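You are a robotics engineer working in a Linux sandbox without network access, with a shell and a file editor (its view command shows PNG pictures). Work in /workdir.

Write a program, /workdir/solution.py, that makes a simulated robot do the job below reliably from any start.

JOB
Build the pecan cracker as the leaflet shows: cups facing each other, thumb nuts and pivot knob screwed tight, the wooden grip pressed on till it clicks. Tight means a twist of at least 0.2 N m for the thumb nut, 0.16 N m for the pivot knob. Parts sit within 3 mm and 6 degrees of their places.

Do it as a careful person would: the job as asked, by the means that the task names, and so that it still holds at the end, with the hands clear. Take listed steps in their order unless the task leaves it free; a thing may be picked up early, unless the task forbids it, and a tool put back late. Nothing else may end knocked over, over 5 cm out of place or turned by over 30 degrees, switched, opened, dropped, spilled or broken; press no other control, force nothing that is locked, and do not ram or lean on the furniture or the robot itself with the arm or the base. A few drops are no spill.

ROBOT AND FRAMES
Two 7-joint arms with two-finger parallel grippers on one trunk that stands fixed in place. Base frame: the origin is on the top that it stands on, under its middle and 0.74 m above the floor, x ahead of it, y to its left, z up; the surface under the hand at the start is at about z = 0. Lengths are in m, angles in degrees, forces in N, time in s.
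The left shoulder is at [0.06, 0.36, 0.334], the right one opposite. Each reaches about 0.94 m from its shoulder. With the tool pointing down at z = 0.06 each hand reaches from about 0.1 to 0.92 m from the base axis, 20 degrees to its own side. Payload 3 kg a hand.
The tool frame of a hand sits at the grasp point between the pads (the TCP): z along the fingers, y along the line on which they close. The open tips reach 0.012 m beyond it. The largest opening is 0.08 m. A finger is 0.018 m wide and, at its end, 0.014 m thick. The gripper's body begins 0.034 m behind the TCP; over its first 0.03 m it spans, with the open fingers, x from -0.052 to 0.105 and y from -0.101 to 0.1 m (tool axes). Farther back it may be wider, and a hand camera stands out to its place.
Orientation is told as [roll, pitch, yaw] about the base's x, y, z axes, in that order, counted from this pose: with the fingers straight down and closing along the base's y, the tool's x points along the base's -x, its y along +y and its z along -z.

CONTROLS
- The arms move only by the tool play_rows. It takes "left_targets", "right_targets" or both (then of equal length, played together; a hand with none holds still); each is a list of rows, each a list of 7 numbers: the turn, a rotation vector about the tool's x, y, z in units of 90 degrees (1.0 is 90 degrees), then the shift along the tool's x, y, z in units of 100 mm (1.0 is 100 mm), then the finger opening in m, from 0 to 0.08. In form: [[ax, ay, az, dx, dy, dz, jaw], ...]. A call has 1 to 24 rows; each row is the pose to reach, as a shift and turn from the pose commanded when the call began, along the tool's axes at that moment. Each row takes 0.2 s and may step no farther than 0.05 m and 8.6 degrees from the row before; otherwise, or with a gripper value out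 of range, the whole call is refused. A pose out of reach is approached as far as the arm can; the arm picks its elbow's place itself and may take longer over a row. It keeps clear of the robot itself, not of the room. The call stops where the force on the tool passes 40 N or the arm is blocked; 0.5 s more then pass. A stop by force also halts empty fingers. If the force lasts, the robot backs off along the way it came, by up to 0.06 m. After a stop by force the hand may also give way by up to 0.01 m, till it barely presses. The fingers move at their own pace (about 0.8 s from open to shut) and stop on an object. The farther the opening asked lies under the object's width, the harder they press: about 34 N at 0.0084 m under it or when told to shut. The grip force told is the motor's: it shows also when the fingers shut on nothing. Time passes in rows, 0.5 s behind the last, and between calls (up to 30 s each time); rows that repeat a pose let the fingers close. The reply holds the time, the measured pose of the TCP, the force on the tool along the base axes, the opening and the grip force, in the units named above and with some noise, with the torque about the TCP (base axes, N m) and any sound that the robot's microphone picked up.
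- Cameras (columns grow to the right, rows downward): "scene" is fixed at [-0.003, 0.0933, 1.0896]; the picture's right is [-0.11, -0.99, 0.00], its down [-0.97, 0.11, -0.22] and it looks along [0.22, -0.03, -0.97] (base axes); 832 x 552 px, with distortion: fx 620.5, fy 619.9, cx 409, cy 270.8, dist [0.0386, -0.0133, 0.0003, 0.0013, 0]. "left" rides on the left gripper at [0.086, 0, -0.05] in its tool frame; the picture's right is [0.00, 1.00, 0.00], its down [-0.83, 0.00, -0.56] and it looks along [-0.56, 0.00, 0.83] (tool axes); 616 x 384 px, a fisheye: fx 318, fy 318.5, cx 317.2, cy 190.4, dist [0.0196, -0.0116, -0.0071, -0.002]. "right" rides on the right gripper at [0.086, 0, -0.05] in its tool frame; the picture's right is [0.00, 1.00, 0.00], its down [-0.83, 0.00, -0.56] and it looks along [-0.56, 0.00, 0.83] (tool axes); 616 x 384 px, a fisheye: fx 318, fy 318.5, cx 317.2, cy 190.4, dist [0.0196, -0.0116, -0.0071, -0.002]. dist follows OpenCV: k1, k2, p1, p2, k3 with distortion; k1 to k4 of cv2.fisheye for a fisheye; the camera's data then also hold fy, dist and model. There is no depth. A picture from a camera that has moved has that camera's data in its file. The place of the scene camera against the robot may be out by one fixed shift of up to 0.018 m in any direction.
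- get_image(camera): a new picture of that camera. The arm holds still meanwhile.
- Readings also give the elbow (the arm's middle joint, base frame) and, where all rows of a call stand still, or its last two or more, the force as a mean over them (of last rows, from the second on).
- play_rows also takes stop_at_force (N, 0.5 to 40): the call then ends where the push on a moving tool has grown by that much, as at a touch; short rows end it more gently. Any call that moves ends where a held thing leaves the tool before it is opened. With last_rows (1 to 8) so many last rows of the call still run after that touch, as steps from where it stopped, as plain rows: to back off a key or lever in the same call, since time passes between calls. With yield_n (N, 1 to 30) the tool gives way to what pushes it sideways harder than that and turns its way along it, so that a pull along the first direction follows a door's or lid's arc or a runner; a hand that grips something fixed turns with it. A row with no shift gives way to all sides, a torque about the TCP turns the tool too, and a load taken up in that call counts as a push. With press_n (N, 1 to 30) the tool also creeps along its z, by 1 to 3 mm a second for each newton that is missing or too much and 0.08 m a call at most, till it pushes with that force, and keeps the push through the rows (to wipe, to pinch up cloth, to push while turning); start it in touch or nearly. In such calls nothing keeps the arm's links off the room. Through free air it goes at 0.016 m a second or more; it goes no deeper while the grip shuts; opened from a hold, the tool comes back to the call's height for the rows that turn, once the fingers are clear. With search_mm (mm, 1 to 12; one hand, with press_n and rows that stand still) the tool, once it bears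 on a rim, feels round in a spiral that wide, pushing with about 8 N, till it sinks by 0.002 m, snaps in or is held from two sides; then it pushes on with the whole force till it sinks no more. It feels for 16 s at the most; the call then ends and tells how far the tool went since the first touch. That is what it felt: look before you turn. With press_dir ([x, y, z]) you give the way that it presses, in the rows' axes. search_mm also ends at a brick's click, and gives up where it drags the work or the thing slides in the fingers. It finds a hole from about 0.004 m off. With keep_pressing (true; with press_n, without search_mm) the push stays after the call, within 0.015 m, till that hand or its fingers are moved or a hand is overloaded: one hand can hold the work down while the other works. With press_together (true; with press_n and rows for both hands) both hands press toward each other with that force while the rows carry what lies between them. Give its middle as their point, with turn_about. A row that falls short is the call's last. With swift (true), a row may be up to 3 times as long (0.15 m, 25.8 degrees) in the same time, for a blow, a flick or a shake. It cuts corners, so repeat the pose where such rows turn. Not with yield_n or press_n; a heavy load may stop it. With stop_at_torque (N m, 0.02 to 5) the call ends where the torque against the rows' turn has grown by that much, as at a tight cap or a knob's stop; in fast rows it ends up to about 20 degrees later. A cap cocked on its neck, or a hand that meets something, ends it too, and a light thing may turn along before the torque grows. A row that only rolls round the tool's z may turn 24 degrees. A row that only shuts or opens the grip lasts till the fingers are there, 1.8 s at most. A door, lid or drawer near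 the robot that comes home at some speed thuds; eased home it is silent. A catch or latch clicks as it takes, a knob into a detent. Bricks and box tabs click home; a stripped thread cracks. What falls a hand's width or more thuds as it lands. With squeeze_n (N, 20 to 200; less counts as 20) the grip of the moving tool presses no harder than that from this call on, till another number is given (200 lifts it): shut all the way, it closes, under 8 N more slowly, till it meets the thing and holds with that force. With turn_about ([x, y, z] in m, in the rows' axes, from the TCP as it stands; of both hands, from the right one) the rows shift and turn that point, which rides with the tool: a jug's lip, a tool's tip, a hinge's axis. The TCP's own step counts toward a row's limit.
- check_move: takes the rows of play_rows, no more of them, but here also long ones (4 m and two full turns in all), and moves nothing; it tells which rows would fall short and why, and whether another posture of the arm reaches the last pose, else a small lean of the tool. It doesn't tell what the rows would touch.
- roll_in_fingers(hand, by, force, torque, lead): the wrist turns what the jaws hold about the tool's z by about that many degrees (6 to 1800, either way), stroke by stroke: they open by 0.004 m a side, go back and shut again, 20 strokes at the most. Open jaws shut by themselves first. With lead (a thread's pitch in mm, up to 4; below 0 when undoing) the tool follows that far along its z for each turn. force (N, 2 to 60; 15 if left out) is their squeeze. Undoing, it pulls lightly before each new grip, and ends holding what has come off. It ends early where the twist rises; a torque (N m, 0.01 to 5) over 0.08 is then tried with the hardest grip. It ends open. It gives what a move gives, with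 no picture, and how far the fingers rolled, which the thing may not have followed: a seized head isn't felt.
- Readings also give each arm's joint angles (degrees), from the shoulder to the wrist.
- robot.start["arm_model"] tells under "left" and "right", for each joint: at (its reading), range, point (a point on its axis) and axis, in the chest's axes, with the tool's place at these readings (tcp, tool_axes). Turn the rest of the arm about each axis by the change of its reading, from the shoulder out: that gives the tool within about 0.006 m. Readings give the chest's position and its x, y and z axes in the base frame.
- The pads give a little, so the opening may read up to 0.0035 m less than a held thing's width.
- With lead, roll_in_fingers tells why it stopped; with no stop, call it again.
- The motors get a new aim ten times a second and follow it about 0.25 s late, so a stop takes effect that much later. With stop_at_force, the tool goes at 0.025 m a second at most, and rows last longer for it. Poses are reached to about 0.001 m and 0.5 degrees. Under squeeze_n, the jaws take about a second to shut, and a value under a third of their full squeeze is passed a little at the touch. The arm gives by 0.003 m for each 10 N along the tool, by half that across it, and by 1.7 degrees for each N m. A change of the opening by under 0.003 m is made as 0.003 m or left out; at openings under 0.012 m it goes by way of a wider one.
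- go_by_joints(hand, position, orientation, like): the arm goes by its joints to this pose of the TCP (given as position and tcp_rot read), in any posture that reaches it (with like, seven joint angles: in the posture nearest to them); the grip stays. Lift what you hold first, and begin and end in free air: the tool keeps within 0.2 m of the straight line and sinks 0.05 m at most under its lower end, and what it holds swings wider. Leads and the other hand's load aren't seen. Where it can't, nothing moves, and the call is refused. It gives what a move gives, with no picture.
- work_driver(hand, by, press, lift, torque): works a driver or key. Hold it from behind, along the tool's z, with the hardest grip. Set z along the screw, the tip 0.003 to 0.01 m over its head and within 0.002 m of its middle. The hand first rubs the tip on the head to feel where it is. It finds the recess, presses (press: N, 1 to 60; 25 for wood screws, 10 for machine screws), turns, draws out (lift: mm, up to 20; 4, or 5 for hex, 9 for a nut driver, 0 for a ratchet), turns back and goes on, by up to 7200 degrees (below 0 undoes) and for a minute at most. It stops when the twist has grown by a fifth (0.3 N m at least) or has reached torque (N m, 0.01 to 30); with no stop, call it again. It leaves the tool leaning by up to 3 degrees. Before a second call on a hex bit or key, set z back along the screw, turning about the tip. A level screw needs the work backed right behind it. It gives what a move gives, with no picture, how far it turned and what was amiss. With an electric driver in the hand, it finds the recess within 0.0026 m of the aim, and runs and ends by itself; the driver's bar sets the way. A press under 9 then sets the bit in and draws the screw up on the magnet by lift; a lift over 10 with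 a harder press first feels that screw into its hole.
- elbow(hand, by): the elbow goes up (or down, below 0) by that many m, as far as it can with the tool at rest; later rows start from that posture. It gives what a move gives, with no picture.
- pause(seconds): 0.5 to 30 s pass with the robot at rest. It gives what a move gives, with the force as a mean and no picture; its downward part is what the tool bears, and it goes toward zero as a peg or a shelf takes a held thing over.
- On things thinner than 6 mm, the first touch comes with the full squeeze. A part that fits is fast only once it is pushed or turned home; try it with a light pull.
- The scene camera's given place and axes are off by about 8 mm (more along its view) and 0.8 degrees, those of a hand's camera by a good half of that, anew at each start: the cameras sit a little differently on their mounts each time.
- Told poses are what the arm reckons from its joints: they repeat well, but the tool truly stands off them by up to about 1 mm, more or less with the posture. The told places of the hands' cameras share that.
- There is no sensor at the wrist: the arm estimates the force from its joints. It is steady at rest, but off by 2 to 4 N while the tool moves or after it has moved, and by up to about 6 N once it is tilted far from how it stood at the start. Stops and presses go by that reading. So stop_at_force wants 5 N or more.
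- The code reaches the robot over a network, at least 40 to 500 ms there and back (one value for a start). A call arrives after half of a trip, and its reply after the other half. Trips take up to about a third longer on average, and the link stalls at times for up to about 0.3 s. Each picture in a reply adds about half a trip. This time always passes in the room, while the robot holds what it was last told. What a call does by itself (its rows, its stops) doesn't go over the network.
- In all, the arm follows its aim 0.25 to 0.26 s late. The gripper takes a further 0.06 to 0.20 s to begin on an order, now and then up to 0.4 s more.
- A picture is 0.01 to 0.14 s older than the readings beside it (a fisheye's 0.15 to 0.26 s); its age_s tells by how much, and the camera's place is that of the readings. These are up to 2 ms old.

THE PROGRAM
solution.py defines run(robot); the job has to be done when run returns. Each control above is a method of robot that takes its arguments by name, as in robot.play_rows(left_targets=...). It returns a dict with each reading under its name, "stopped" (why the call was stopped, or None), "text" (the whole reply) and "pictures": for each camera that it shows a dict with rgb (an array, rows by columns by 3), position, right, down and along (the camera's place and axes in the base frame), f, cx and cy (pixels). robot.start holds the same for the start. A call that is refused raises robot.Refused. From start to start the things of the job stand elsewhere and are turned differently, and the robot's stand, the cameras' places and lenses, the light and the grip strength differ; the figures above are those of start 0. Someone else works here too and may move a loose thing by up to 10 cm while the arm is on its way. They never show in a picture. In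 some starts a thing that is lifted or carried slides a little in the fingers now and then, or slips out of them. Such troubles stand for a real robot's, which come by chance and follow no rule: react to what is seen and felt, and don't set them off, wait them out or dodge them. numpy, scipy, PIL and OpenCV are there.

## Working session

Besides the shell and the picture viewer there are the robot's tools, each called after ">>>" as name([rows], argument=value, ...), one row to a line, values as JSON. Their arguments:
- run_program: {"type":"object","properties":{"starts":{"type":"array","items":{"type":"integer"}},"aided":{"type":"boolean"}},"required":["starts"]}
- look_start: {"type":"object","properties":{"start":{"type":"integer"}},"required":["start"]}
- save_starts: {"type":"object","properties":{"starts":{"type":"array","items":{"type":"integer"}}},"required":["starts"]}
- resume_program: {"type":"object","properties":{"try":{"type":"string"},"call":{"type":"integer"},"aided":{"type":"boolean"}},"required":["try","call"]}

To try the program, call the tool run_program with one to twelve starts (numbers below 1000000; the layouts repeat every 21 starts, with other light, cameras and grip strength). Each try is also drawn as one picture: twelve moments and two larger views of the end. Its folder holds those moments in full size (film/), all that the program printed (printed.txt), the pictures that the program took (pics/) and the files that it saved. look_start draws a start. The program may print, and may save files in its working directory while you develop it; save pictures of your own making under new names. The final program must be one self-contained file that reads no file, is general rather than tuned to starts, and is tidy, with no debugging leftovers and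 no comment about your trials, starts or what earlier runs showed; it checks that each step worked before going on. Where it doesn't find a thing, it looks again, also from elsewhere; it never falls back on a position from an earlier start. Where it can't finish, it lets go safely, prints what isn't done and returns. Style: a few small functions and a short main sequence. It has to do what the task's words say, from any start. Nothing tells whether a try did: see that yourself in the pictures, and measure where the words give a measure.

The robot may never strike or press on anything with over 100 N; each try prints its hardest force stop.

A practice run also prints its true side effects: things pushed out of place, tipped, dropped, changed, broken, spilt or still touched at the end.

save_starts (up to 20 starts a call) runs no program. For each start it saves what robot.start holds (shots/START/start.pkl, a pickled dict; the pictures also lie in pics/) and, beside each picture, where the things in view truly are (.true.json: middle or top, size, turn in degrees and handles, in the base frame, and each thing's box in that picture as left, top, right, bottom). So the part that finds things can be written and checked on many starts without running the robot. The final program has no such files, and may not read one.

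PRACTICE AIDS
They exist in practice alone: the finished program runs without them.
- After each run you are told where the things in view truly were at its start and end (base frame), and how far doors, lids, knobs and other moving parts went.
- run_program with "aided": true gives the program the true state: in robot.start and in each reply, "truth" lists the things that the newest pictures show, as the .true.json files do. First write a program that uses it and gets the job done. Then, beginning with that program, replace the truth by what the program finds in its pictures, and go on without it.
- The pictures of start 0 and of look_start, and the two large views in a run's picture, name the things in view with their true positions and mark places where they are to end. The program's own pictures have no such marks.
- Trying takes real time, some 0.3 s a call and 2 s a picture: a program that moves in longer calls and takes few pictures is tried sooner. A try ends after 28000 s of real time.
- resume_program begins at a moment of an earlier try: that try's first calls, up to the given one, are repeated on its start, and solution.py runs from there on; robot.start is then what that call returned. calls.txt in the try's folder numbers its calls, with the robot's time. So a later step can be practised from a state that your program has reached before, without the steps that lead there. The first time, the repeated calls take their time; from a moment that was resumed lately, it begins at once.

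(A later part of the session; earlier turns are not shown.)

```bash
cd /workdir && cat src/c_vision.py src/d_arms.py
```

```text
# ---------------------------------------------------------------- seeing

COLOURS = {'steel': ((-0.17, 0.27, 0.1), (0.08, 0.11, 0.45)), 'white': ((-0.13, 0.2, 0.3), (0.08, 0.1, 0.4)),
           'black': ((-0.17, 0.3, -0.9), (0.1, 0.14, 0.4)), 'brown': ((0.19, 0.14, -0.75), (0.14, 0.13, 0.45)),
           'red': ((0.8, 0.21, -0.7), (0.3, 0.2, 0.5)), 'orange': ((0.37, -0.35, -0.1), (0.16, 0.22, 0.5)),
           'brass': ((0.06, -0.7, -0.15), (0.14, 0.28, 0.6)), 'green': ((-0.55, 0.13, -0.4), (0.2, 0.2, 0.7))}
CORNERS = np.array(list(itertools.product((-1, 1), repeat=3)))
CELL = 2 * MM
TABLE = CELL * np.stack(np.meshgrid(np.arange(-60, 392), np.arange(-344, 344)), -1)


def edge_field(image):
    """Per pixel the gradient's doubled angle as a vector, of length near 1 on a clear edge."""
    gx, gy = (cv2.Sobel(image, -1, *order, scale=1 / 8) for order in ((1, 0), (0, 1)))
    xx, yy, xy = (cv2.transform(g, np.ones((1, 3))) for g in (gx * gx, gy * gy, gx * gy))
    return np.dstack([xx - yy, 2 * xy]) / (xx + yy + 30)[..., None]


def doubled(normals):
    return np.c_[normals[:, 0] ** 2 - normals[:, 1] ** 2, 2 * normals[:, 0] * normals[:, 1]]


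def sample(image, at):
    if not at.size:
        return np.zeros((*at.shape[:-1], 1))
    flat = at.reshape(len(at), -1, 2).astype(np.float32)
    values = cv2.remap(image, flat, None, cv2.INTER_LINEAR, borderMode=cv2.BORDER_REPLICATE)
    return values.reshape(*at.shape[:-1], -1)


def tones(image):
    """Per pixel how much redder, bluer and brighter it is than the wooden table, on a log scale."""
    r, g, b = np.log(image + 4).transpose(2, 0, 1)
    tone = np.dstack([r - g, b - g, g])
    wood = (abs(r - g - 0.18) < 0.11) & (abs(b - g + 0.25) < 0.17) & (g > 4)
    return tone - np.median(tone[wood if wood.any() else ~wood], 0)


def likeness(tone, colour):
    middle, spread = np.float32(COLOURS[colour])
    return np.exp(-0.5 * (((tone - middle) / spread) ** 2).sum(-1) ** 2 / 4)


class View:
    """A picture from a hand camera."""

    def __init__(self, picture, arm):
        self.lens, self.arm, self.tool = picture, arm, arm.tool
        axes = np.c_[picture['right'], picture['down'], picture['along']]
        self.told = pose(picture['position'], Rotation.from_matrix(axes).as_matrix())
        self.image = cv2.GaussianBlur(picture['rgb'].astype(np.float32), (0, 0), 0.6)
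        self.edges, self.tones = edge_field(self.image), tones(self.image)
        self.load = [(arm.load, arm.tool @ arm.held)] if arm.load else []
        lens = cv2.circle(np.zeros(self.image.shape[:2], np.float32), (int(picture['cx']), int(picture['cy'])),
                          int(picture['f']), 1, -1)
        self.clear = np.pad(lens[4:-4, 4:-4], 4)
        for middle, half in zip(*np.array(hand_boxes(arm.width))[:, -6:]):
            corners = self.pixels(apply(self.tool, middle + (half + MM) * CORNERS))
            cv2.fillConvexPoly(self.clear, cv2.convexHull(corners.astype(np.int32)), 0)

    @property
    def camera(self):
        return self.told @ self.arm.mount

    def project(self, local):
        """The pixels of points that are given in the camera's frame."""
        lens, r = self.lens, np.hypot(local[..., 0], local[..., 1]) + 1e-9
        t = np.minimum(np.arctan2(r, local[..., 2]), 1.3)
        scale = t * np.polyval([*lens['dist'][::-1], 1], t * t) / r
        return local[..., :2] * scale[..., None] * (lens['f'], lens['fy']) + (lens['cx'], lens['cy'])

    def pixels(self, points):
        return self.project(apply(inv(self.camera), points))

    def shows(self, points, thing=None, others=()):
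        """Which of the thing's points are in the picture, with no finger and no other thing before them."""
        free = sample(self.clear, self.pixels(points))[:, 0] > 0.5
        for other, T in self.load + [(other, other.pose) for other in others]:
            if other is not thing and free.any():
                free[free] = ~other.model.hides(apply(inv(T), points[free]), apply(inv(T), self.camera[:3, 3]))
        return free

    def stencil(self, colour):
        """The same view with nothing but the patches of one colour in it."""
        view = copy.copy(self)
        patches = likeness(cv2.GaussianBlur(self.tones, (0, 0), 1), colour) > 0.2
        view.image = cv2.GaussianBlur(np.dstack([patches] * 3) * np.float32(100), (0, 0), 1)
        view.edges = edge_field(view.image)
        return view


class Outline:
    """The edges of a thing as they should appear in a view; place(x) is its pose in the camera's frame."""

    def __init__(self, view, thing, place, x, others):
        model, C = thing.model, place(x)
        i = model.visible(inv(C)[:3, 3])
        i = i[view.shows(apply(view.camera @ C, model.probes[i]), thing, others)]
        self.view, self.at = view, view.project(apply(C, model.points[i]))
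        along = view.project(apply(C, model.points[i] + model.tangents[i] * model.length[i, None])) - self.at
        self.normals = unit(along)[:, ::-1] * (1, -1)
        self.weights = np.minimum(norm(along, axis=1), 6) * model.trust[i]
        self.slopes = np.stack([view.project(apply(place(x + step), model.points[i])) - self.at
                                for step in 1e-6 * np.eye(len(x))], -1) / 1e-6

    def scores(self, changes, blur=0):
        """How many pixels of edge would be borne out after each of the changes to x."""
        edges = cv2.GaussianBlur(self.view.edges, (0, 0), blur) if blur > 0.5 else self.view.edges
        at = self.at + (changes @ self.slopes.reshape(-1, changes.shape[1]).T).reshape(len(changes), -1, 2)
        return sample(edges, at).reshape(len(changes), -1) @ (doubled(self.normals) * self.weights[:, None]).ravel()

    def offsets(self, reach):
        """How far along their normals the nearest edges in the picture lie, and how clear these are."""
        steps, tangents = np.arange(-reach - 1, reach + 1.1, 0.5), self.normals[:, ::-1] * (1, -1)
        across = self.at[:, None] + self.normals[:, None] * steps[:, None]
        profile = sum(sample(self.view.image, across + k * tangents[:, None]) for k in (-1, 0, 1)) / 3
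        rise = norm(profile[:, 2:] - profile[:, :-2], axis=-1)
        before, here, after, steps = rise[:, :-2], rise[:, 1:-1], rise[:, 2:], steps[2:-2]
        merit = ((here >= before) & (here > after)) * np.minimum(here, 25) * np.exp(-(steps / reach) ** 2)
        best = np.arange(len(merit)), merit.argmax(1)
        a, b, c = before[best], here[best], after[best]
        return (steps[best[1]] + 0.25 * np.clip((a - c) / (a - 2 * b + c - 1e-9), -1, 1),
                np.clip((b - 2.5) / 8, 0, 1) * (merit[best] > 0))


def scatter_search(outlines, spread):
    """The change that fits best among random ones of this spread, narrowed down in rounds."""
    random, best = np.random.default_rng(0), np.zeros((1, len(spread)))
    pixels = np.median(np.concatenate([norm(o.slopes * spread, axis=(1, 2)) for o in outlines]))
    for scale, count in ((1, 2000), (0.3, 40), (0.1, 30)):
        changes = (best[:, None] + scale * spread * random.normal(size=(len(best), count, len(spread))))
        changes = np.vstack([best, *changes])
        scores = sum(o.scores(changes, 0.12 * scale * pixels) for o in outlines)
        best = changes[np.argsort(-scores * (1 - 0.01 * ((changes / spread) ** 2).sum(1)))[:20]]
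    return best[0]


def align(thing, views, place, spread, others=(), reaches=(3, 3, 2, 2), search=True):
    """Fits x so that place(view, x) puts the thing's edges on those of the views.

    Returns x, which is taken to be within about the spread, and the share of the edges that are borne out.
    """
    def outlines():
        found = [Outline(view, thing, lambda y: place(view, y), x, others) for view in views]
        return [o for o in found if len(o.at)]

    x = np.zeros(len(spread))
    seen = outlines()
    if search and seen:
        x = scatter_search(seen, spread)
    for reach in reaches:
        seen = outlines()
        if not seen:
            return x, 0
        J = np.vstack([(o.slopes * o.normals[..., None]).sum(1) for o in seen])
        offsets, clear = np.hstack([o.offsets(reach) for o in seen])
        weights, change = 0.15 * clear * np.concatenate([o.weights for o in seen]), 0 * x
        for softness in (0.6, 0.4, 0.3, 0.25, 0.25):
            w = weights / (1 + ((J @ change - offsets) / (softness * reach)) ** 2) ** 2
            change = np.linalg.solve(J.T @ (J * w[:, None]) + np.diag(spread ** -2), J.T @ (w * offsets) - x / spread ** 2)
        x = x + change
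    return x, sum(o.scores(change[None])[0] for o in seen) / (sum(o.weights.sum() for o in seen) + 20)


def spread_of(mm, degrees):
    return np.r_[np.ones(3) * mm * MM, np.radians(np.ones(3) * degrees)] + 1e-7


def fit(thing, T, views, mm, degrees, others=(), frame=None):
    """The thing's pose near T and its support; it may be off by mm along and degrees about the frame's axes."""
    frame = pose(apply(T, thing.model.middle)) if frame is None else frame
    rest = inv(frame) @ T
    if thing.turns is ANY_WAY:
        degrees = np.multiply(degrees, abs(rest[:3, 2]) < 0.9)
    x, support = align(thing, views, lambda view, x: inv(view.camera) @ frame @ nudge(x) @ rest,
                       spread_of(mm, degrees), others)
    return frame @ nudge(x) @ rest, support


def mosaic(views, z):
    """The edge field and the tones over the table at height z, as a blend of the views."""
    coarse = cv2.resize(TABLE, None, fx=0.25, fy=0.25)
    points, total, weights = np.dstack([coarse, np.full(coarse.shape[:2], z)]), 0, 1e-3
    for view in views:
        at = cv2.resize(np.float32(view.pixels(points)), None, fx=4, fy=4)
        weight = cv2.resize(np.float32(unit(points - view.camera[:3, 3])[..., 2] ** 6), None, fx=4, fy=4)
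        weight = sample(view.clear, at) * weight[..., None]
        total = total + weight * np.dstack([edge_field(sample(view.image, at)), sample(view.tones, at)])
        weights = weights + weight
    return total / weights


def top_outline(thing, lying):
    """The height of the thing's main outline from above, with its points, directions and outward normals."""
    model = thing.model
    i = model.visible(apply(inv(lying), 10 * UP))
    z = apply(lying, model.points[i])[:, 2]
    height = max(z[z < 0.06], key=lambda h: model.length[i][abs(z - h) < 2 * MM].sum())
    i = i[abs(z - height) < 8 * MM]
    flat = [v @ lying[:2, :3].T for v in (model.tangents[i], model.n1[i] + model.n2[i])]
    return height, apply(lying, model.points[i])[:, :2], unit(flat[0]), unit(flat[1])


def proposals(thing, lying, views, count):
    """The likeliest poses of a thing that lies so on the table, by its outline and its colour."""
    height, points, tangents, outward = top_outline(thing, lying)
    layers = mosaic(views, height)
    layers = np.dstack([layers[..., :2], likeness(layers[..., 2:], thing.colour.split()[0])])
    middle = (points.min(0) + points.max(0)) / 2
    reach = int(norm(points - middle, axis=1).max() / CELL) + 4
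    layers = cv2.GaussianBlur(np.pad(layers, ((reach, reach), (reach, reach), (0, 0))), (0, 0), 0.3 + reach / 60)
    period = 360 / len(thing.turns) if lying[2, 2] > 0.9 else 360
    found = []
    for yaw in np.arange(0, period, max(140 / reach, 3)):
        R, template = turn('z', yaw)[:2, :2], np.zeros((2 * reach + 1, 2 * reach + 1, 3), np.float32)
        for offset, values in ((0, np.c_[-doubled(tangents @ R.T), 0 * points[:, 0]]), (-3, UP / 2), (4, -UP / 2)):
            x, y = np.rint((points - middle + offset * MM * outward) @ R.T / CELL).astype(int).T + reach
            np.add.at(template, (y, x), values)
        scores = cv2.matchTemplate(layers, template, cv2.TM_CCORR)
        for _ in range(count):
            _, score, _, (x, y) = cv2.minMaxLoc(scores)
            cv2.circle(scores, (x, y), 8, 0, -1)
            found.append((score, pose((*TABLE[y, x] - R @ middle, 0)) @ turn('z', yaw) @ lying))
    best = []
    for _, T in sorted(found, key=lambda item: -item[0]):
        if len(best) < count and not any(thing.is_near(T, other, 20, 25) for other in best):
            best.append(T)
    return best


def nearest(views, thing, T, count=3):
    """The views that show the most of a thing at this pose."""
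    points = apply(T, thing.model.points[::5])
    merit = [view.shows(points, thing).mean() ** 2 / norm(view.camera[:3, 3] - points.mean(0)) for view in views]
    return [views[i] for i in np.argsort(merit)[::-1][:count] if merit[i] > 0]


def hue_match(thing, T, views, others=()):
    """How well the colours just inside the thing's edges are its own, from 0 to 1."""
    model, colours = thing.model, thing.colour.split()
    shares = {}
    for view in views:
        i = model.visible(apply(inv(T), view.camera[:3, 3]))
        i = i[view.shows(apply(T, model.probes[i]), thing, others)]
        for solid, colour in enumerate(colours):
            k = i[model.owner[i] == solid]
            if len(k) > 5:
                inside = apply(T, model.points[k] - 2.5 * MM * unit(model.n1[k] + model.n2[k]))
                share = likeness(sample(view.tones, view.pixels(inside)), colour).mean()
                shares[solid] = max(shares.get(solid, 0), min(1, 2.5 * share))
    return np.mean(list(shares.values()) or 0)


def support_of(thing, T, views, others=()):
    """The share of the thing's edges that the views bear out."""
    return align(thing, views, lambda view, x: inv(view.camera) @ nudge(x) @ T, spread_of(0.1, 0), others, (2,), False)[1]


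def merit_of(thing, T, views, others=()):
    return support_of(thing, T, views, others) * (0.4 + 0.6 * hue_match(thing, T, views, others))


def sightings(thing, views, others=(), count=6):
    """Where a thing may lie on the table: a list of (merit, pose), the best first."""
    found = []
    for guess in proposals(thing, thing.lying, views, count):
        close = nearest(views, thing, guess)
        T, _ = fit(thing, guess, close, (2, 2, 0.3), (0, 0, 4), others)
        found.append((merit_of(thing, T, close, others), T))
    return sorted(found, key=lambda item: -item[0])
# ---------------------------------------------------------------- the arms

def hand_boxes(opening):
    """The middles and half sizes of the boxes that make up a hand, in its own frame."""
    w = opening / 2
    spans = [(-20, 20, -103, 103, -60, -34), (-28, 28, -103, 103, -107, -55), (-54, -28, -17, 17, -81, -42),
             (72, 113, -16, 16, -84, -47), (25, 85, -16, 16, -100, -68), (-48, 48, -92, 92, -145, -105)]
    for s in (-1, 1):
        spans += [(-9, 9, s * w, s * (w + 14), -6, 12), (-10, 10, s * w, s * (w + 20), -15, -6),
                  (-10.5, 10.5, s * w, s * (w + 26), -34, -15)]
    spans = np.reshape(spans, (-1, 3, 2)) * MM
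    return spans.mean(2), abs(spans[..., 1] - spans[..., 0]) / 2


def gap_to_boxes(tools, boxes, balls):
    """For each tool pose, how far the boxes stay from the balls (x, y, z, radius)."""
    gaps = np.full(len(tools), 0.1)
    for i, tool in enumerate(tools):
        local = (balls[:, :3] - tool[:3, 3]) @ tool[:3, :3]
        near = norm(local - (0, 0, -0.06), axis=1) - balls[:, 3] < 0.2
        if near.any():
            beyond = abs(local[near, None] - boxes[0]) - boxes[1]
            outside = norm(np.maximum(beyond, 0), axis=2) + np.minimum(beyond.max(2), 0)
            gaps[i] = (outside.min(1) - balls[near, 3]).min()
    return gaps


def lowest(tools, boxes):
    rise = tools[:, 2, :3]
    return tools[:, 2, 3] + (rise @ boxes[0].T - abs(rise) @ boxes[1].T).min(1)


def as_balls(points, radius=0):
    return np.c_[points, np.full(len(points), radius)]


def stand():
    """Balls that cover the arms' feet and the pole between them."""
    solids = [lathe(0, 0, (0, 100), (50, 100), (90, 80)), box(-25, 0, 190, 50, 88, 112)]
    for y in (-360, 360):
        solids += [box(19, y, 226, 190, 0, 18, 45), rod(60, y, 116, 100, 400),
                   np.stack([level(rectangle(19, y, 216, 170, 60), 18), level(rectangle(35, y, 166, 116, 55), 140)])]
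    pole = as_balls(np.linspace((-0.01, 0, 0.11), (-0.17, 0, 0.9), 50), 0.02)
    return np.vstack([as_balls(skin(solids, 10 * MM), 2 * MM), pole])


class Arm:
    """One arm with its gripper and camera."""

    def __init__(self, robot, side):
        self.robot, self.side, self.sign = robot, side, 1 if side == 'left' else -1
        model, chest = robot.start['arm_model'][side], np.array(robot.start['chest position'])
        self.zero, self.limits = np.array(model['at']), np.array(model['range']).T
        self.pivots, self.axes = model['point'] + chest, unit(np.array(model['axis']))
        self.home = pose(model['tcp'] + chest, Rotation.from_matrix(np.array(model['tool_axes']).T).as_matrix())
        self.shape = self.link_balls()
        self.mount, self.opening, self.load, self.held = np.eye(4), 80, None, None
        rest = hand_pose((0.42, 0.5 * self.sign, 0.42))
        self.rest = self.solve(rest[None], np.array(self.seeds(rest)[:1], float))[0][0]
        self.read(robot.start)

    def link_balls(self):
        """Balls along the links: the joint that carries each, its place and its radius."""
        shoulder, _, upper, elbow, wrist, _, flange = self.pivots
        axes, hub = self.axes, flange + 0.107 * -self.home[:3, 2]
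        chains = [(1, shoulder - 0.07 * axes[1], shoulder + 0.07 * axes[1], 0.062), (2, shoulder, upper, 0.065),
                  (3, elbow - 0.06 * axes[3], elbow + 0.06 * axes[3], 0.062), (4, elbow, wrist, 0.07),
                  (4, wrist - 0.075 * axes[5], wrist + 0.075 * axes[5], 0.057),
                  (5, hub + 0.04 * self.home[:3, 2], hub - 0.04 * self.home[:3, 2], 0.052)]
        return np.array([(joint, *point, radius) for joint, a, b, radius in chains
                         for point in np.linspace(a, b, 2 + int(norm(b - a) / 0.045))])

    def frames(self, q):
        """How each link has moved since the start, for each row of joint angles."""
        T = np.tile(np.eye(4), (len(q), 7, 1, 1))
        turns = np.radians(q - self.zero)[..., None] * self.axes
        T[..., :3, :3] = Rotation.from_rotvec(turns.reshape(-1, 3)).as_matrix().reshape(-1, 7, 3, 3)
        T[..., :3, 3] = self.pivots - (T[..., :3, :3] @ self.pivots[..., None])[..., 0]
        for joint in range(1, 7):
            T[:, joint] = T[:, joint - 1] @ T[:, joint]
        return T

    def tools(self, q):
        return self.frames(q)[:, 6] @ self.home

    def balls(self, q):
        T = self.frames(q)[:, self.shape[:, 0].astype(int)]
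        middles = (T[..., :3, :3] @ self.shape[:, 1:4, None])[..., 0] + T[..., :3, 3]
        return np.concatenate([middles, 0 * middles[..., :1] + self.shape[:, 4:]], -1)

    def link_gaps(self, q, obstacles):
        """For each posture, how far the links from the elbow on stay from the obstacles, the table and the shoulder."""
        tall, joints, gaps = obstacles[obstacles[:, 2] > 0.04], self.shape[:, 0], []
        for balls in self.balls(q):
            others, links = np.vstack([tall, balls[joints == 1] + (0, 0, 0, 0.02)]), balls[joints > 2]
            nearest = np.minimum((cdist(links[:, :3], others[:, :3]) - others[:, 3]).min(1), links[:, 2] - 0.04)
            gaps.append((nearest - links[:, 3]).min())
        return np.array(gaps)

    def solve(self, goals, q):
        """Joint angles near q for each goal, and whether they reach it well within the joints' ranges."""
        low, high = self.limits + ((5,), (-5,))
        for step in range(25):
            T = self.frames(q)
            tools = T[:, 6] @ self.home
            twist = Rotation.from_matrix(goals[:, :3, :3] @ tools[:, :3, :3].transpose(0, 2, 1)).as_rotvec()
            error = np.c_[goals[:, :3, 3] - tools[:, :3, 3], 0.3 * twist]
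            axes = (T[..., :3, :3] @ self.axes[..., None])[..., 0]
            pivots = (T[..., :3, :3] @ self.pivots[..., None])[..., 0] + T[..., :3, 3]
            J = np.concatenate([np.cross(axes, tools[:, None, :3, 3] - pivots), 0.3 * axes], 2)
            J[:, :6] *= np.where((q[:, :6] <= low[:6]) | (q[:, :6] >= high[:6]), 0.1, 1)[..., None]
            change = J @ np.linalg.solve(J.transpose(0, 2, 1) @ J + 1e-4 * np.eye(6), error[..., None])
            change = np.degrees(change[..., 0])
            if step == 0:
                change = np.outer(np.degrees((twist * axes[:, 6]).sum(1)), np.arange(7) == 6)
            q = q + change * np.minimum(1, (25 if step else 180) / (abs(change).max(1, keepdims=True) + 1e-9))
            q[:, :6] = np.clip(q[:, :6], low[:6], high[:6])
        q[:, 6] = (q[:, 6] - self.limits[0, 6]) % 360 + self.limits[0, 6]
        return q, (norm(error, axis=1) < 0.5 * MM) & (q[:, 6] > low[6]) & (q[:, 6] < high[6])

    def seeds(self, goal):
        x, y, _ = goal[:3, 3] - 0.2 * goal[:3, 2] - self.pivots[0]
        bearing = np.degrees(np.arctan2(y, x)) * self.axes[0, 2]
        return [(bearing - swing, 25, swing, 120, roll, 60, -45)
                for swing, roll in ((0, 0), (40, 0), (-40, 0), (80, 0), (-80, 0), (0, 90), (0, -90))]

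    def strain(self, q):
        """Grows as a posture gets awkward or nears the end of a joint's range."""
        room = np.minimum(q - self.limits[0], self.limits[1] - q)
        return (np.exp(-(room - 5) / 8).sum(-1) + (q[..., 2] / 120) ** 2 + (q[..., 4] / 120) ** 2
                + np.exp(-(q[..., 3] - 35) / 10))

    def read(self, reply):
        get = lambda name: np.array(reply[f'{self.side}_{name}'])
        self.tool = pose(get('position')) @ turn('xyz', get('tcp_rot')) @ DOWN
        self.q, self.width = get('joint angles'), get('width') / MM
        self.force, self.twist = get('contact_force'), -get('wrist_torque') @ self.tool[:3, 2]
        return reply

    def call(self, control, **arguments):
        try:
            return self.read(getattr(self.robot, control)(**arguments))
        except self.robot.Refused as refusal:
            raise Trouble(f'{control} was refused: {refusal}') from None

    def rows(self, goal, step):
        """Rows along the straight way to the goal, at most step mm apart."""
        way = inv(self.tool) @ goal
        twist = Rotation.from_matrix(way[:3, :3]).as_rotvec(degrees=True)
        count = np.clip(np.ceil(max(norm(way[:3, 3]) / MM / step, norm(twist) / 7)), 1, 24)
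        return [[*(t * twist / 90).tolist(), *(t * way[:3, 3] * 10).tolist(), self.opening * MM]
                for t in np.arange(1, count + 1) / count]

    def play(self, rows, **options):
        return self.call('play_rows', **{f'{self.side}_targets': rows}, **options)

    def slide(self, goal, step=20, **options):
        """Goes straight to the goal, and returns whether nothing stopped it."""
        return not self.play(self.rows(goal, step), **options)['stopped']

    def move(self, goal, within=2, **options):
        """Goes straight to the goal, and corrects until it is within so many mm."""
        for _ in range(4):
            if not self.slide(goal, **options):
                raise Trouble('the hand met something')
            miss = norm(self.tool[:3, 3] - goal[:3, 3]) / MM
            if miss < within:
                return
        if miss > 2:
            raise Trouble('the hand does not reach there')

    def jaws(self, opening):
        self.opening = float(np.clip(opening, 0, 80))
        self.play(self.rows(self.tool, 1))

    def roll(self, degrees, step=23, **options):
        """Turns the hand about its fingers, clockwise if positive, and returns whether nothing stopped it."""
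        turns = np.linspace(0, degrees, 2 + int(abs(degrees) / step))[1:]
        return not self.play([[0, 0, a / 90, 0, 0, 0, self.opening * MM] for a in turns], **options)['stopped']

    def swing(self, q):
        """Goes to the posture by the joints; where that is refused, the tool follows the same path in rows."""
        path = self.tools(np.linspace(self.q, q, 2 + int(abs(q - self.q).max() / 20)))
        orientation = Rotation.from_matrix((path[-1] @ DOWN)[:3, :3]).as_euler('xyz', degrees=True)
        try:
            reply = self.read(self.robot.go_by_joints(hand=self.side, position=path[-1, :3, 3].tolist(),
                                                      orientation=orientation.tolist(), like=q.tolist()))
        except self.robot.Refused:
            for goal in path[1:]:
                self.move(goal)
        else:
            if reply['stopped']:
                raise Trouble('the arm was stopped')

    def boxes(self):
        """The hand with its load."""
        middles, halves = hand_boxes(self.width)
        if self.load:
            corners = apply(self.held, self.load.model.points)
            low, high = corners.min(0), corners.max(0)
            middles, halves = np.vstack([middles, (low + high) / 2]), np.vstack([halves, (high - low) / 2])
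        return middles, halves

    def look(self):
        self.call('pause', seconds=0.5)
        return View(self.robot.get_image(camera=self.side)['pictures'][self.side], self)
```

```bash
cd /workdir && cat src/e_room.py src/f_find.py
```

```text
# ---------------------------------------------------------------- getting about

@dataclass
class Way:
    """A tool pose with an opening (mm), and the posture q from which an arm goes straight down to it."""
    arm: Arm
    goal: np.ndarray
    opening: float = 80
    cost: float = 0
    hold: object = None
    q: np.ndarray = None

    def is_like(self, other):
        off = inv(self.goal) @ other.goal
        return self.arm is other.arm and norm(off[:3, 3]) < 0.02 and angle(off) < 25


def cheapest(ways):
    return sorted(ways, key=lambda way: way.cost)


class Room:
    """The robot and what it knows of the things round it."""

    def __init__(self, robot):
        self.arms, self.stand, self.parts = [Arm(robot, side) for side in ('left', 'right')], stand(), kit()
        self.base = Thing('base', base_model(), 'green', ONE_WAY)
        self.leaflet = Thing('leaflet', leaflet_model(), 'white', ONE_WAY)
        self.skins = {thing: skin(thing.model.solids, (16 if thing is self.leaflet else 6) * MM)
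                      for thing in (self.base, self.leaflet, *self.parts)}
        self.tried = []

    def other(self, arm):
        return self.arms[arm is self.arms[0]]

    def seat(self, part):
        return self.base.pose @ part.seat

    def fitted(self):
        return [part for part in self.parts if part.fitted]

    def set_base(self, T):
        for part in self.fitted():
            part.pose = T @ inv(self.base.pose) @ part.pose
        self.base.pose = T

    def gap_round(self, part):
        """How many mm a part lies from the nearest other thing."""
        return min(cdist(apply(part.pose, self.skins[part]), apply(thing.pose, points)).min()
                   for thing, points in self.skins.items() if thing is not part and thing.pose is not None) / MM

    def obstacles(self, arm, skip=None, parked=False):
        """Balls for everything that this arm has to keep off; the other arm as it stands, or parked."""
        other = self.other(arm)
        q = (other.rest if parked else other.q)[None]
        hand = as_balls(apply(other.tools(q)[0], np.outer(np.linspace(0, -0.1, 3), UP)), 0.11)
        things = [as_balls(apply(thing.pose, points), 6 * MM * (thing is self.leaflet))
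                  for thing, points in self.skins.items()
                  if thing.pose is not None and thing not in (skip, arm.load, other.load)]
        return np.vstack([self.stand, other.balls(q)[0], hand, *things])

    def feasible(self, wishes, rise, margin, skip=None):
        """Those of an arm's ways that are open from rise mm above, with their postures, the best first."""
        arm = wishes[0].arm
        obstacles, free = self.obstacles(arm, skip, parked=True), []
        for way in wishes:
            boxes, gap = hand_boxes(way.opening), 100
            for height in np.linspace(0, rise, 1 + int(rise / 25)):
                if gap > margin:
                    gap = min(gap, gap_to_boxes([shift(z=height) @ way.goal], boxes, obstacles)[0] / MM)
            if gap > margin and lowest(way.goal[None], boxes) > 0.5 * MM:
                free.append(replace(way, cost=way.cost + 3 * np.exp((margin - gap) / 2)))
        if not free:
            return []
        seeds = np.array([arm.seeds(way.goal) for way in free], float)
        which = np.repeat(np.arange(len(free)), seeds.shape[1])
        goals = np.array([way.goal for way in free])[which]
        low, reached = arm.solve(goals, seeds.reshape(-1, 7))
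        high, reached_high = arm.solve(shift(z=rise) @ goals, low)
        strain = np.maximum(arm.strain(low), arm.strain(high))
        best = {}
        for i in sorted(np.flatnonzero(reached & reached_high & (abs(high - low).max(1) < 30)), key=strain.__getitem__):
            way = free[which[i]]
            if which[i] not in best or way.cost + strain[i] < best[which[i]].cost - 0.2:
                gap = arm.link_gaps(np.array([low[i], high[i]]), obstacles).min() / MM
                cost = way.cost + strain[i] + 2.5 * (np.exp(-gap / 10) + sum(map(way.is_like, self.tried)))
                if gap > 0 and (which[i] not in best or cost < best[which[i]].cost):
                    best[which[i]] = replace(way, q=high[i], cost=cost)
        return cheapest(best.values())

    def is_clear(self, arm, a, b, obstacles):
        """Whether the arm can swing from posture a to b without coming near anything."""
        q = np.linspace(a, b, 3 + int(abs(b - a).max() / 4))
        tools, boxes = arm.tools(q), arm.boxes()
        points = tools[:, :3, 3]
        straight = np.linspace(points[0], points[-1], 30)
        if cdist(points, straight).min(1).max() > 0.17 or points[:, 2].min() < points[[0, -1], 2].min() - 0.04:
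            return False
        gaps = np.min([gap_to_boxes(tools, boxes, obstacles), arm.link_gaps(q, obstacles) + 0.01,
                       lowest(tools, boxes)], 0)
        return gaps.min() >= min(0.02, 0.8 * gaps[0], 0.8 * gaps[-1])

    def routes(self, arm, q):
        """Lists of postures that lead to q: the direct one, then higher and wider ones."""
        ends = np.array([arm.q, q])
        yield [q]
        for height in (0.2, 0.33):
            tools = arm.tools(ends)
            tools[:, 2, 3] = np.maximum(tools[:, 2, 3], height)
            raised, reached = arm.solve(tools, ends)
            first, last = np.where(reached[:, None], raised, ends)
            yield from ([first, q], [last, q], [first, last, q])
            for share in (0.5, 0, 1):
                hub = np.r_[(first[0] + first[2] + last[0] + last[2]) / 2, -10, 0, 135, 0, 55,
                            first[6] + share * (last[6] - first[6])]
                yield from ([hub, q], [first, hub, q], [hub, last, q], [first, hub, last, q])

    def travel(self, arm, q):
        obstacles = self.obstacles(arm)
        for route in self.routes(arm, q):
            if all(self.is_clear(arm, a, b, obstacles) for a, b in zip([arm.q] + route, route)):
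                for posture in route:
                    if abs(posture - arm.q).max() > 0.5:
                        arm.swing(posture)
                return
        raise Trouble('there is no free way for the arm')

    def park(self, arm):
        if abs(arm.q - arm.rest).max() > 10:
            self.travel(arm, arm.rest)

    def go(self, ways):
        """Takes the first of the ways that is open, and returns it."""
        trouble = Trouble('the place is out of reach')
        for way in ways[:6]:
            self.park(self.other(way.arm))
            self.tried.append(way)
            try:
                self.travel(way.arm, way.q)
                return way
            except Trouble as error:
                trouble = error
        raise trouble

    def look_from(self, arm, goals):
        """A picture from one of the goals, in a list that is empty if none can be reached."""
        try:
            self.go(self.feasible([Way(arm, goal, cost=k) for k, goal in enumerate(goals)], 0, 15))
        except Trouble:
            return []
        return [arm.look()]
# ---------------------------------------------------------------- finding things

LOOKOUTS = [(0.46, 0.14, 0, 34), (0.25, 0.14, -20, 34), (0.14, 0.13, -55, 45), (0.29, 0.38, 0, 42),
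            (0.22, 0.56, 40, 40), (0.48, 0.45, 0, 34)]
PLATE = Thing('plate', Model([box(0, 0, 279.6, 139.7, 22, 27)], spacing=4 * MM), 'green', TWO_WAYS)


def find_base(room):
    """Finds the base and the leaflet from high above."""
    views = []
    for count, (x, y) in enumerate(((0.44, 0.15), (0.44, -0.1), (0.35, -0.3), (0.35, 0.3))):
        views += room.look_from(room.arms[y < -0.2], [hand_pose((x, y, 0.36), 0, 22)])
        if count == 0 or not views:
            continue
        best = {}
        for thing in (room.base, room.leaflet):
            guesses = proposals(thing, thing.lying, views, 3)
            best[thing] = max((fit(thing, T, nearest(views, thing, T, 1), (6, 6, 5), (0, 0, 2), room.fitted())
                               for T in guesses[:1] + [guesses[0] @ turn('z', 180)] * (thing is room.base)),
                              key=lambda found: found[1])
        if min(support for _, support in best.values()) > 0.4:
            room.set_base(shift(z=-best[room.base][0][2, 3] / MM) @ best[room.base][0])
            room.leaflet.pose = shift(z=-best[room.leaflet][0][2, 3] / MM) @ best[room.leaflet][0]
            return
    raise Trouble('the base or the leaflet is not to be seen')


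def base_views(room, arm):
    """Pictures of the base from four sides."""
    views = []
    for k, quarter in enumerate((-90, 0, 90, 180)):
        point = apply(room.base.pose, (0.04 * (-1) ** (k // 2), 0, 0.14))
        x, y, _ = point - arm.pivots[0]
        yaw = np.degrees(np.arctan2(y, x)) - arm.sign * quarter
        views += room.look_from(arm, [hand_pose(point + step, yaw) for step in
                                      ((0, 0, 0), (-0.03, 0, 0.03), (0.04, 0, 0.03), (0, -0.06 * arm.sign, 0.02))])
    return views


def table_views(room, arm, lookouts=LOOKOUTS, height=0.22):
    return [view for x, y, yaw, tilt in lookouts
            for view in room.look_from(arm, [hand_pose((x, arm.sign * y, height), arm.sign * yaw, tilt)])]


def calibrate(room, arm, views):
    """Fits the base's pose and the camera's mount to the views; returns the support."""
    spread = np.r_[spread_of((10, 10, 0), (0, 0, 3)), spread_of(8, 1)]
    for thing, pictures, reaches in ((PLATE, [view.stencil('green') for view in views], (30, 24, 16, 12, 8, 5, 3)),
                                     (room.base, views, (5, 4, 3, 2, 2))):
        x, support = align(thing, pictures, lambda view, x: inv(view.camera @ nudge(x[6:])) @ room.base.pose @ nudge(x),
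                           spread, reaches=reaches, search=False)
        room.base.pose, arm.mount = room.base.pose @ nudge(x), arm.mount @ nudge(x[6:])
    return support


def spot(room, part, views):
    """Looks for the part in the views, away from where other parts are known to be."""
    taken = [other.middle() for other in room.parts if other is not part and other.pose is not None]
    for merit, T in sightings(part, views, [room.base] + room.fitted()):
        if merit > 0.5 and all(norm((apply(T, part.model.middle) - point)[:2]) > 0.015 for point in taken):
            part.pose = T
            return True
    return False


def survey(room):
    """Calibrates both cameras and finds what lies on the table."""
    for arm in room.arms:
        arm.move(shift(-40, 0, 70) @ arm.tool)
    find_base(room)
    views = []
    for arm in room.arms:
        for attempt in range(3):
            close, wide = base_views(room, arm), table_views(room, arm)
            if len(close) > 2 and calibrate(room, arm, close + wide) > 0.5:
                break
            arm.mount = np.eye(4)
            find_base(room)
        else:
            raise Trouble('a camera could not be calibrated')
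        views += wide
    room.leaflet.pose = fit(room.leaflet, room.leaflet.pose, views, (5, 5, 0), (0, 0, 1))[0]
    for part in room.parts:
        spot(room, part, views)


def seek(room, part, point):
    """Looks for a part from more and more places, first over the point."""
    part.pose, views = None, []
    places = [(arm, (x, y, yaw, tilt), height) for height in (0.2, 0.3) for arm in room.arms
              for x, y, yaw, tilt in LOOKOUTS]
    places.sort(key=lambda p: norm((p[1][0] - 0.04, p[0].sign * p[1][1]) - point[:2]) + 10 * p[2])
    for count, (arm, lookout, height) in enumerate(places):
        views += table_views(room, arm, [lookout], height)
        if count in (0, 1, 3, 7, 11, 23) and views and spot(room, part, views):
            return
    raise Trouble('it is nowhere to be seen')


def check_base(room, views):
    """Fits the base anew, since it may have been pushed."""
    for mm, degrees in ((1.5, 0.7), (8, 4)):
        T, support = fit(room.base, room.base.pose, views, (mm, mm, 0.7), (0.05, 0.05, degrees), room.fitted())
        if support > 0.4:
            return room.set_base(T)
    raise Trouble('the base is not where it was')
```

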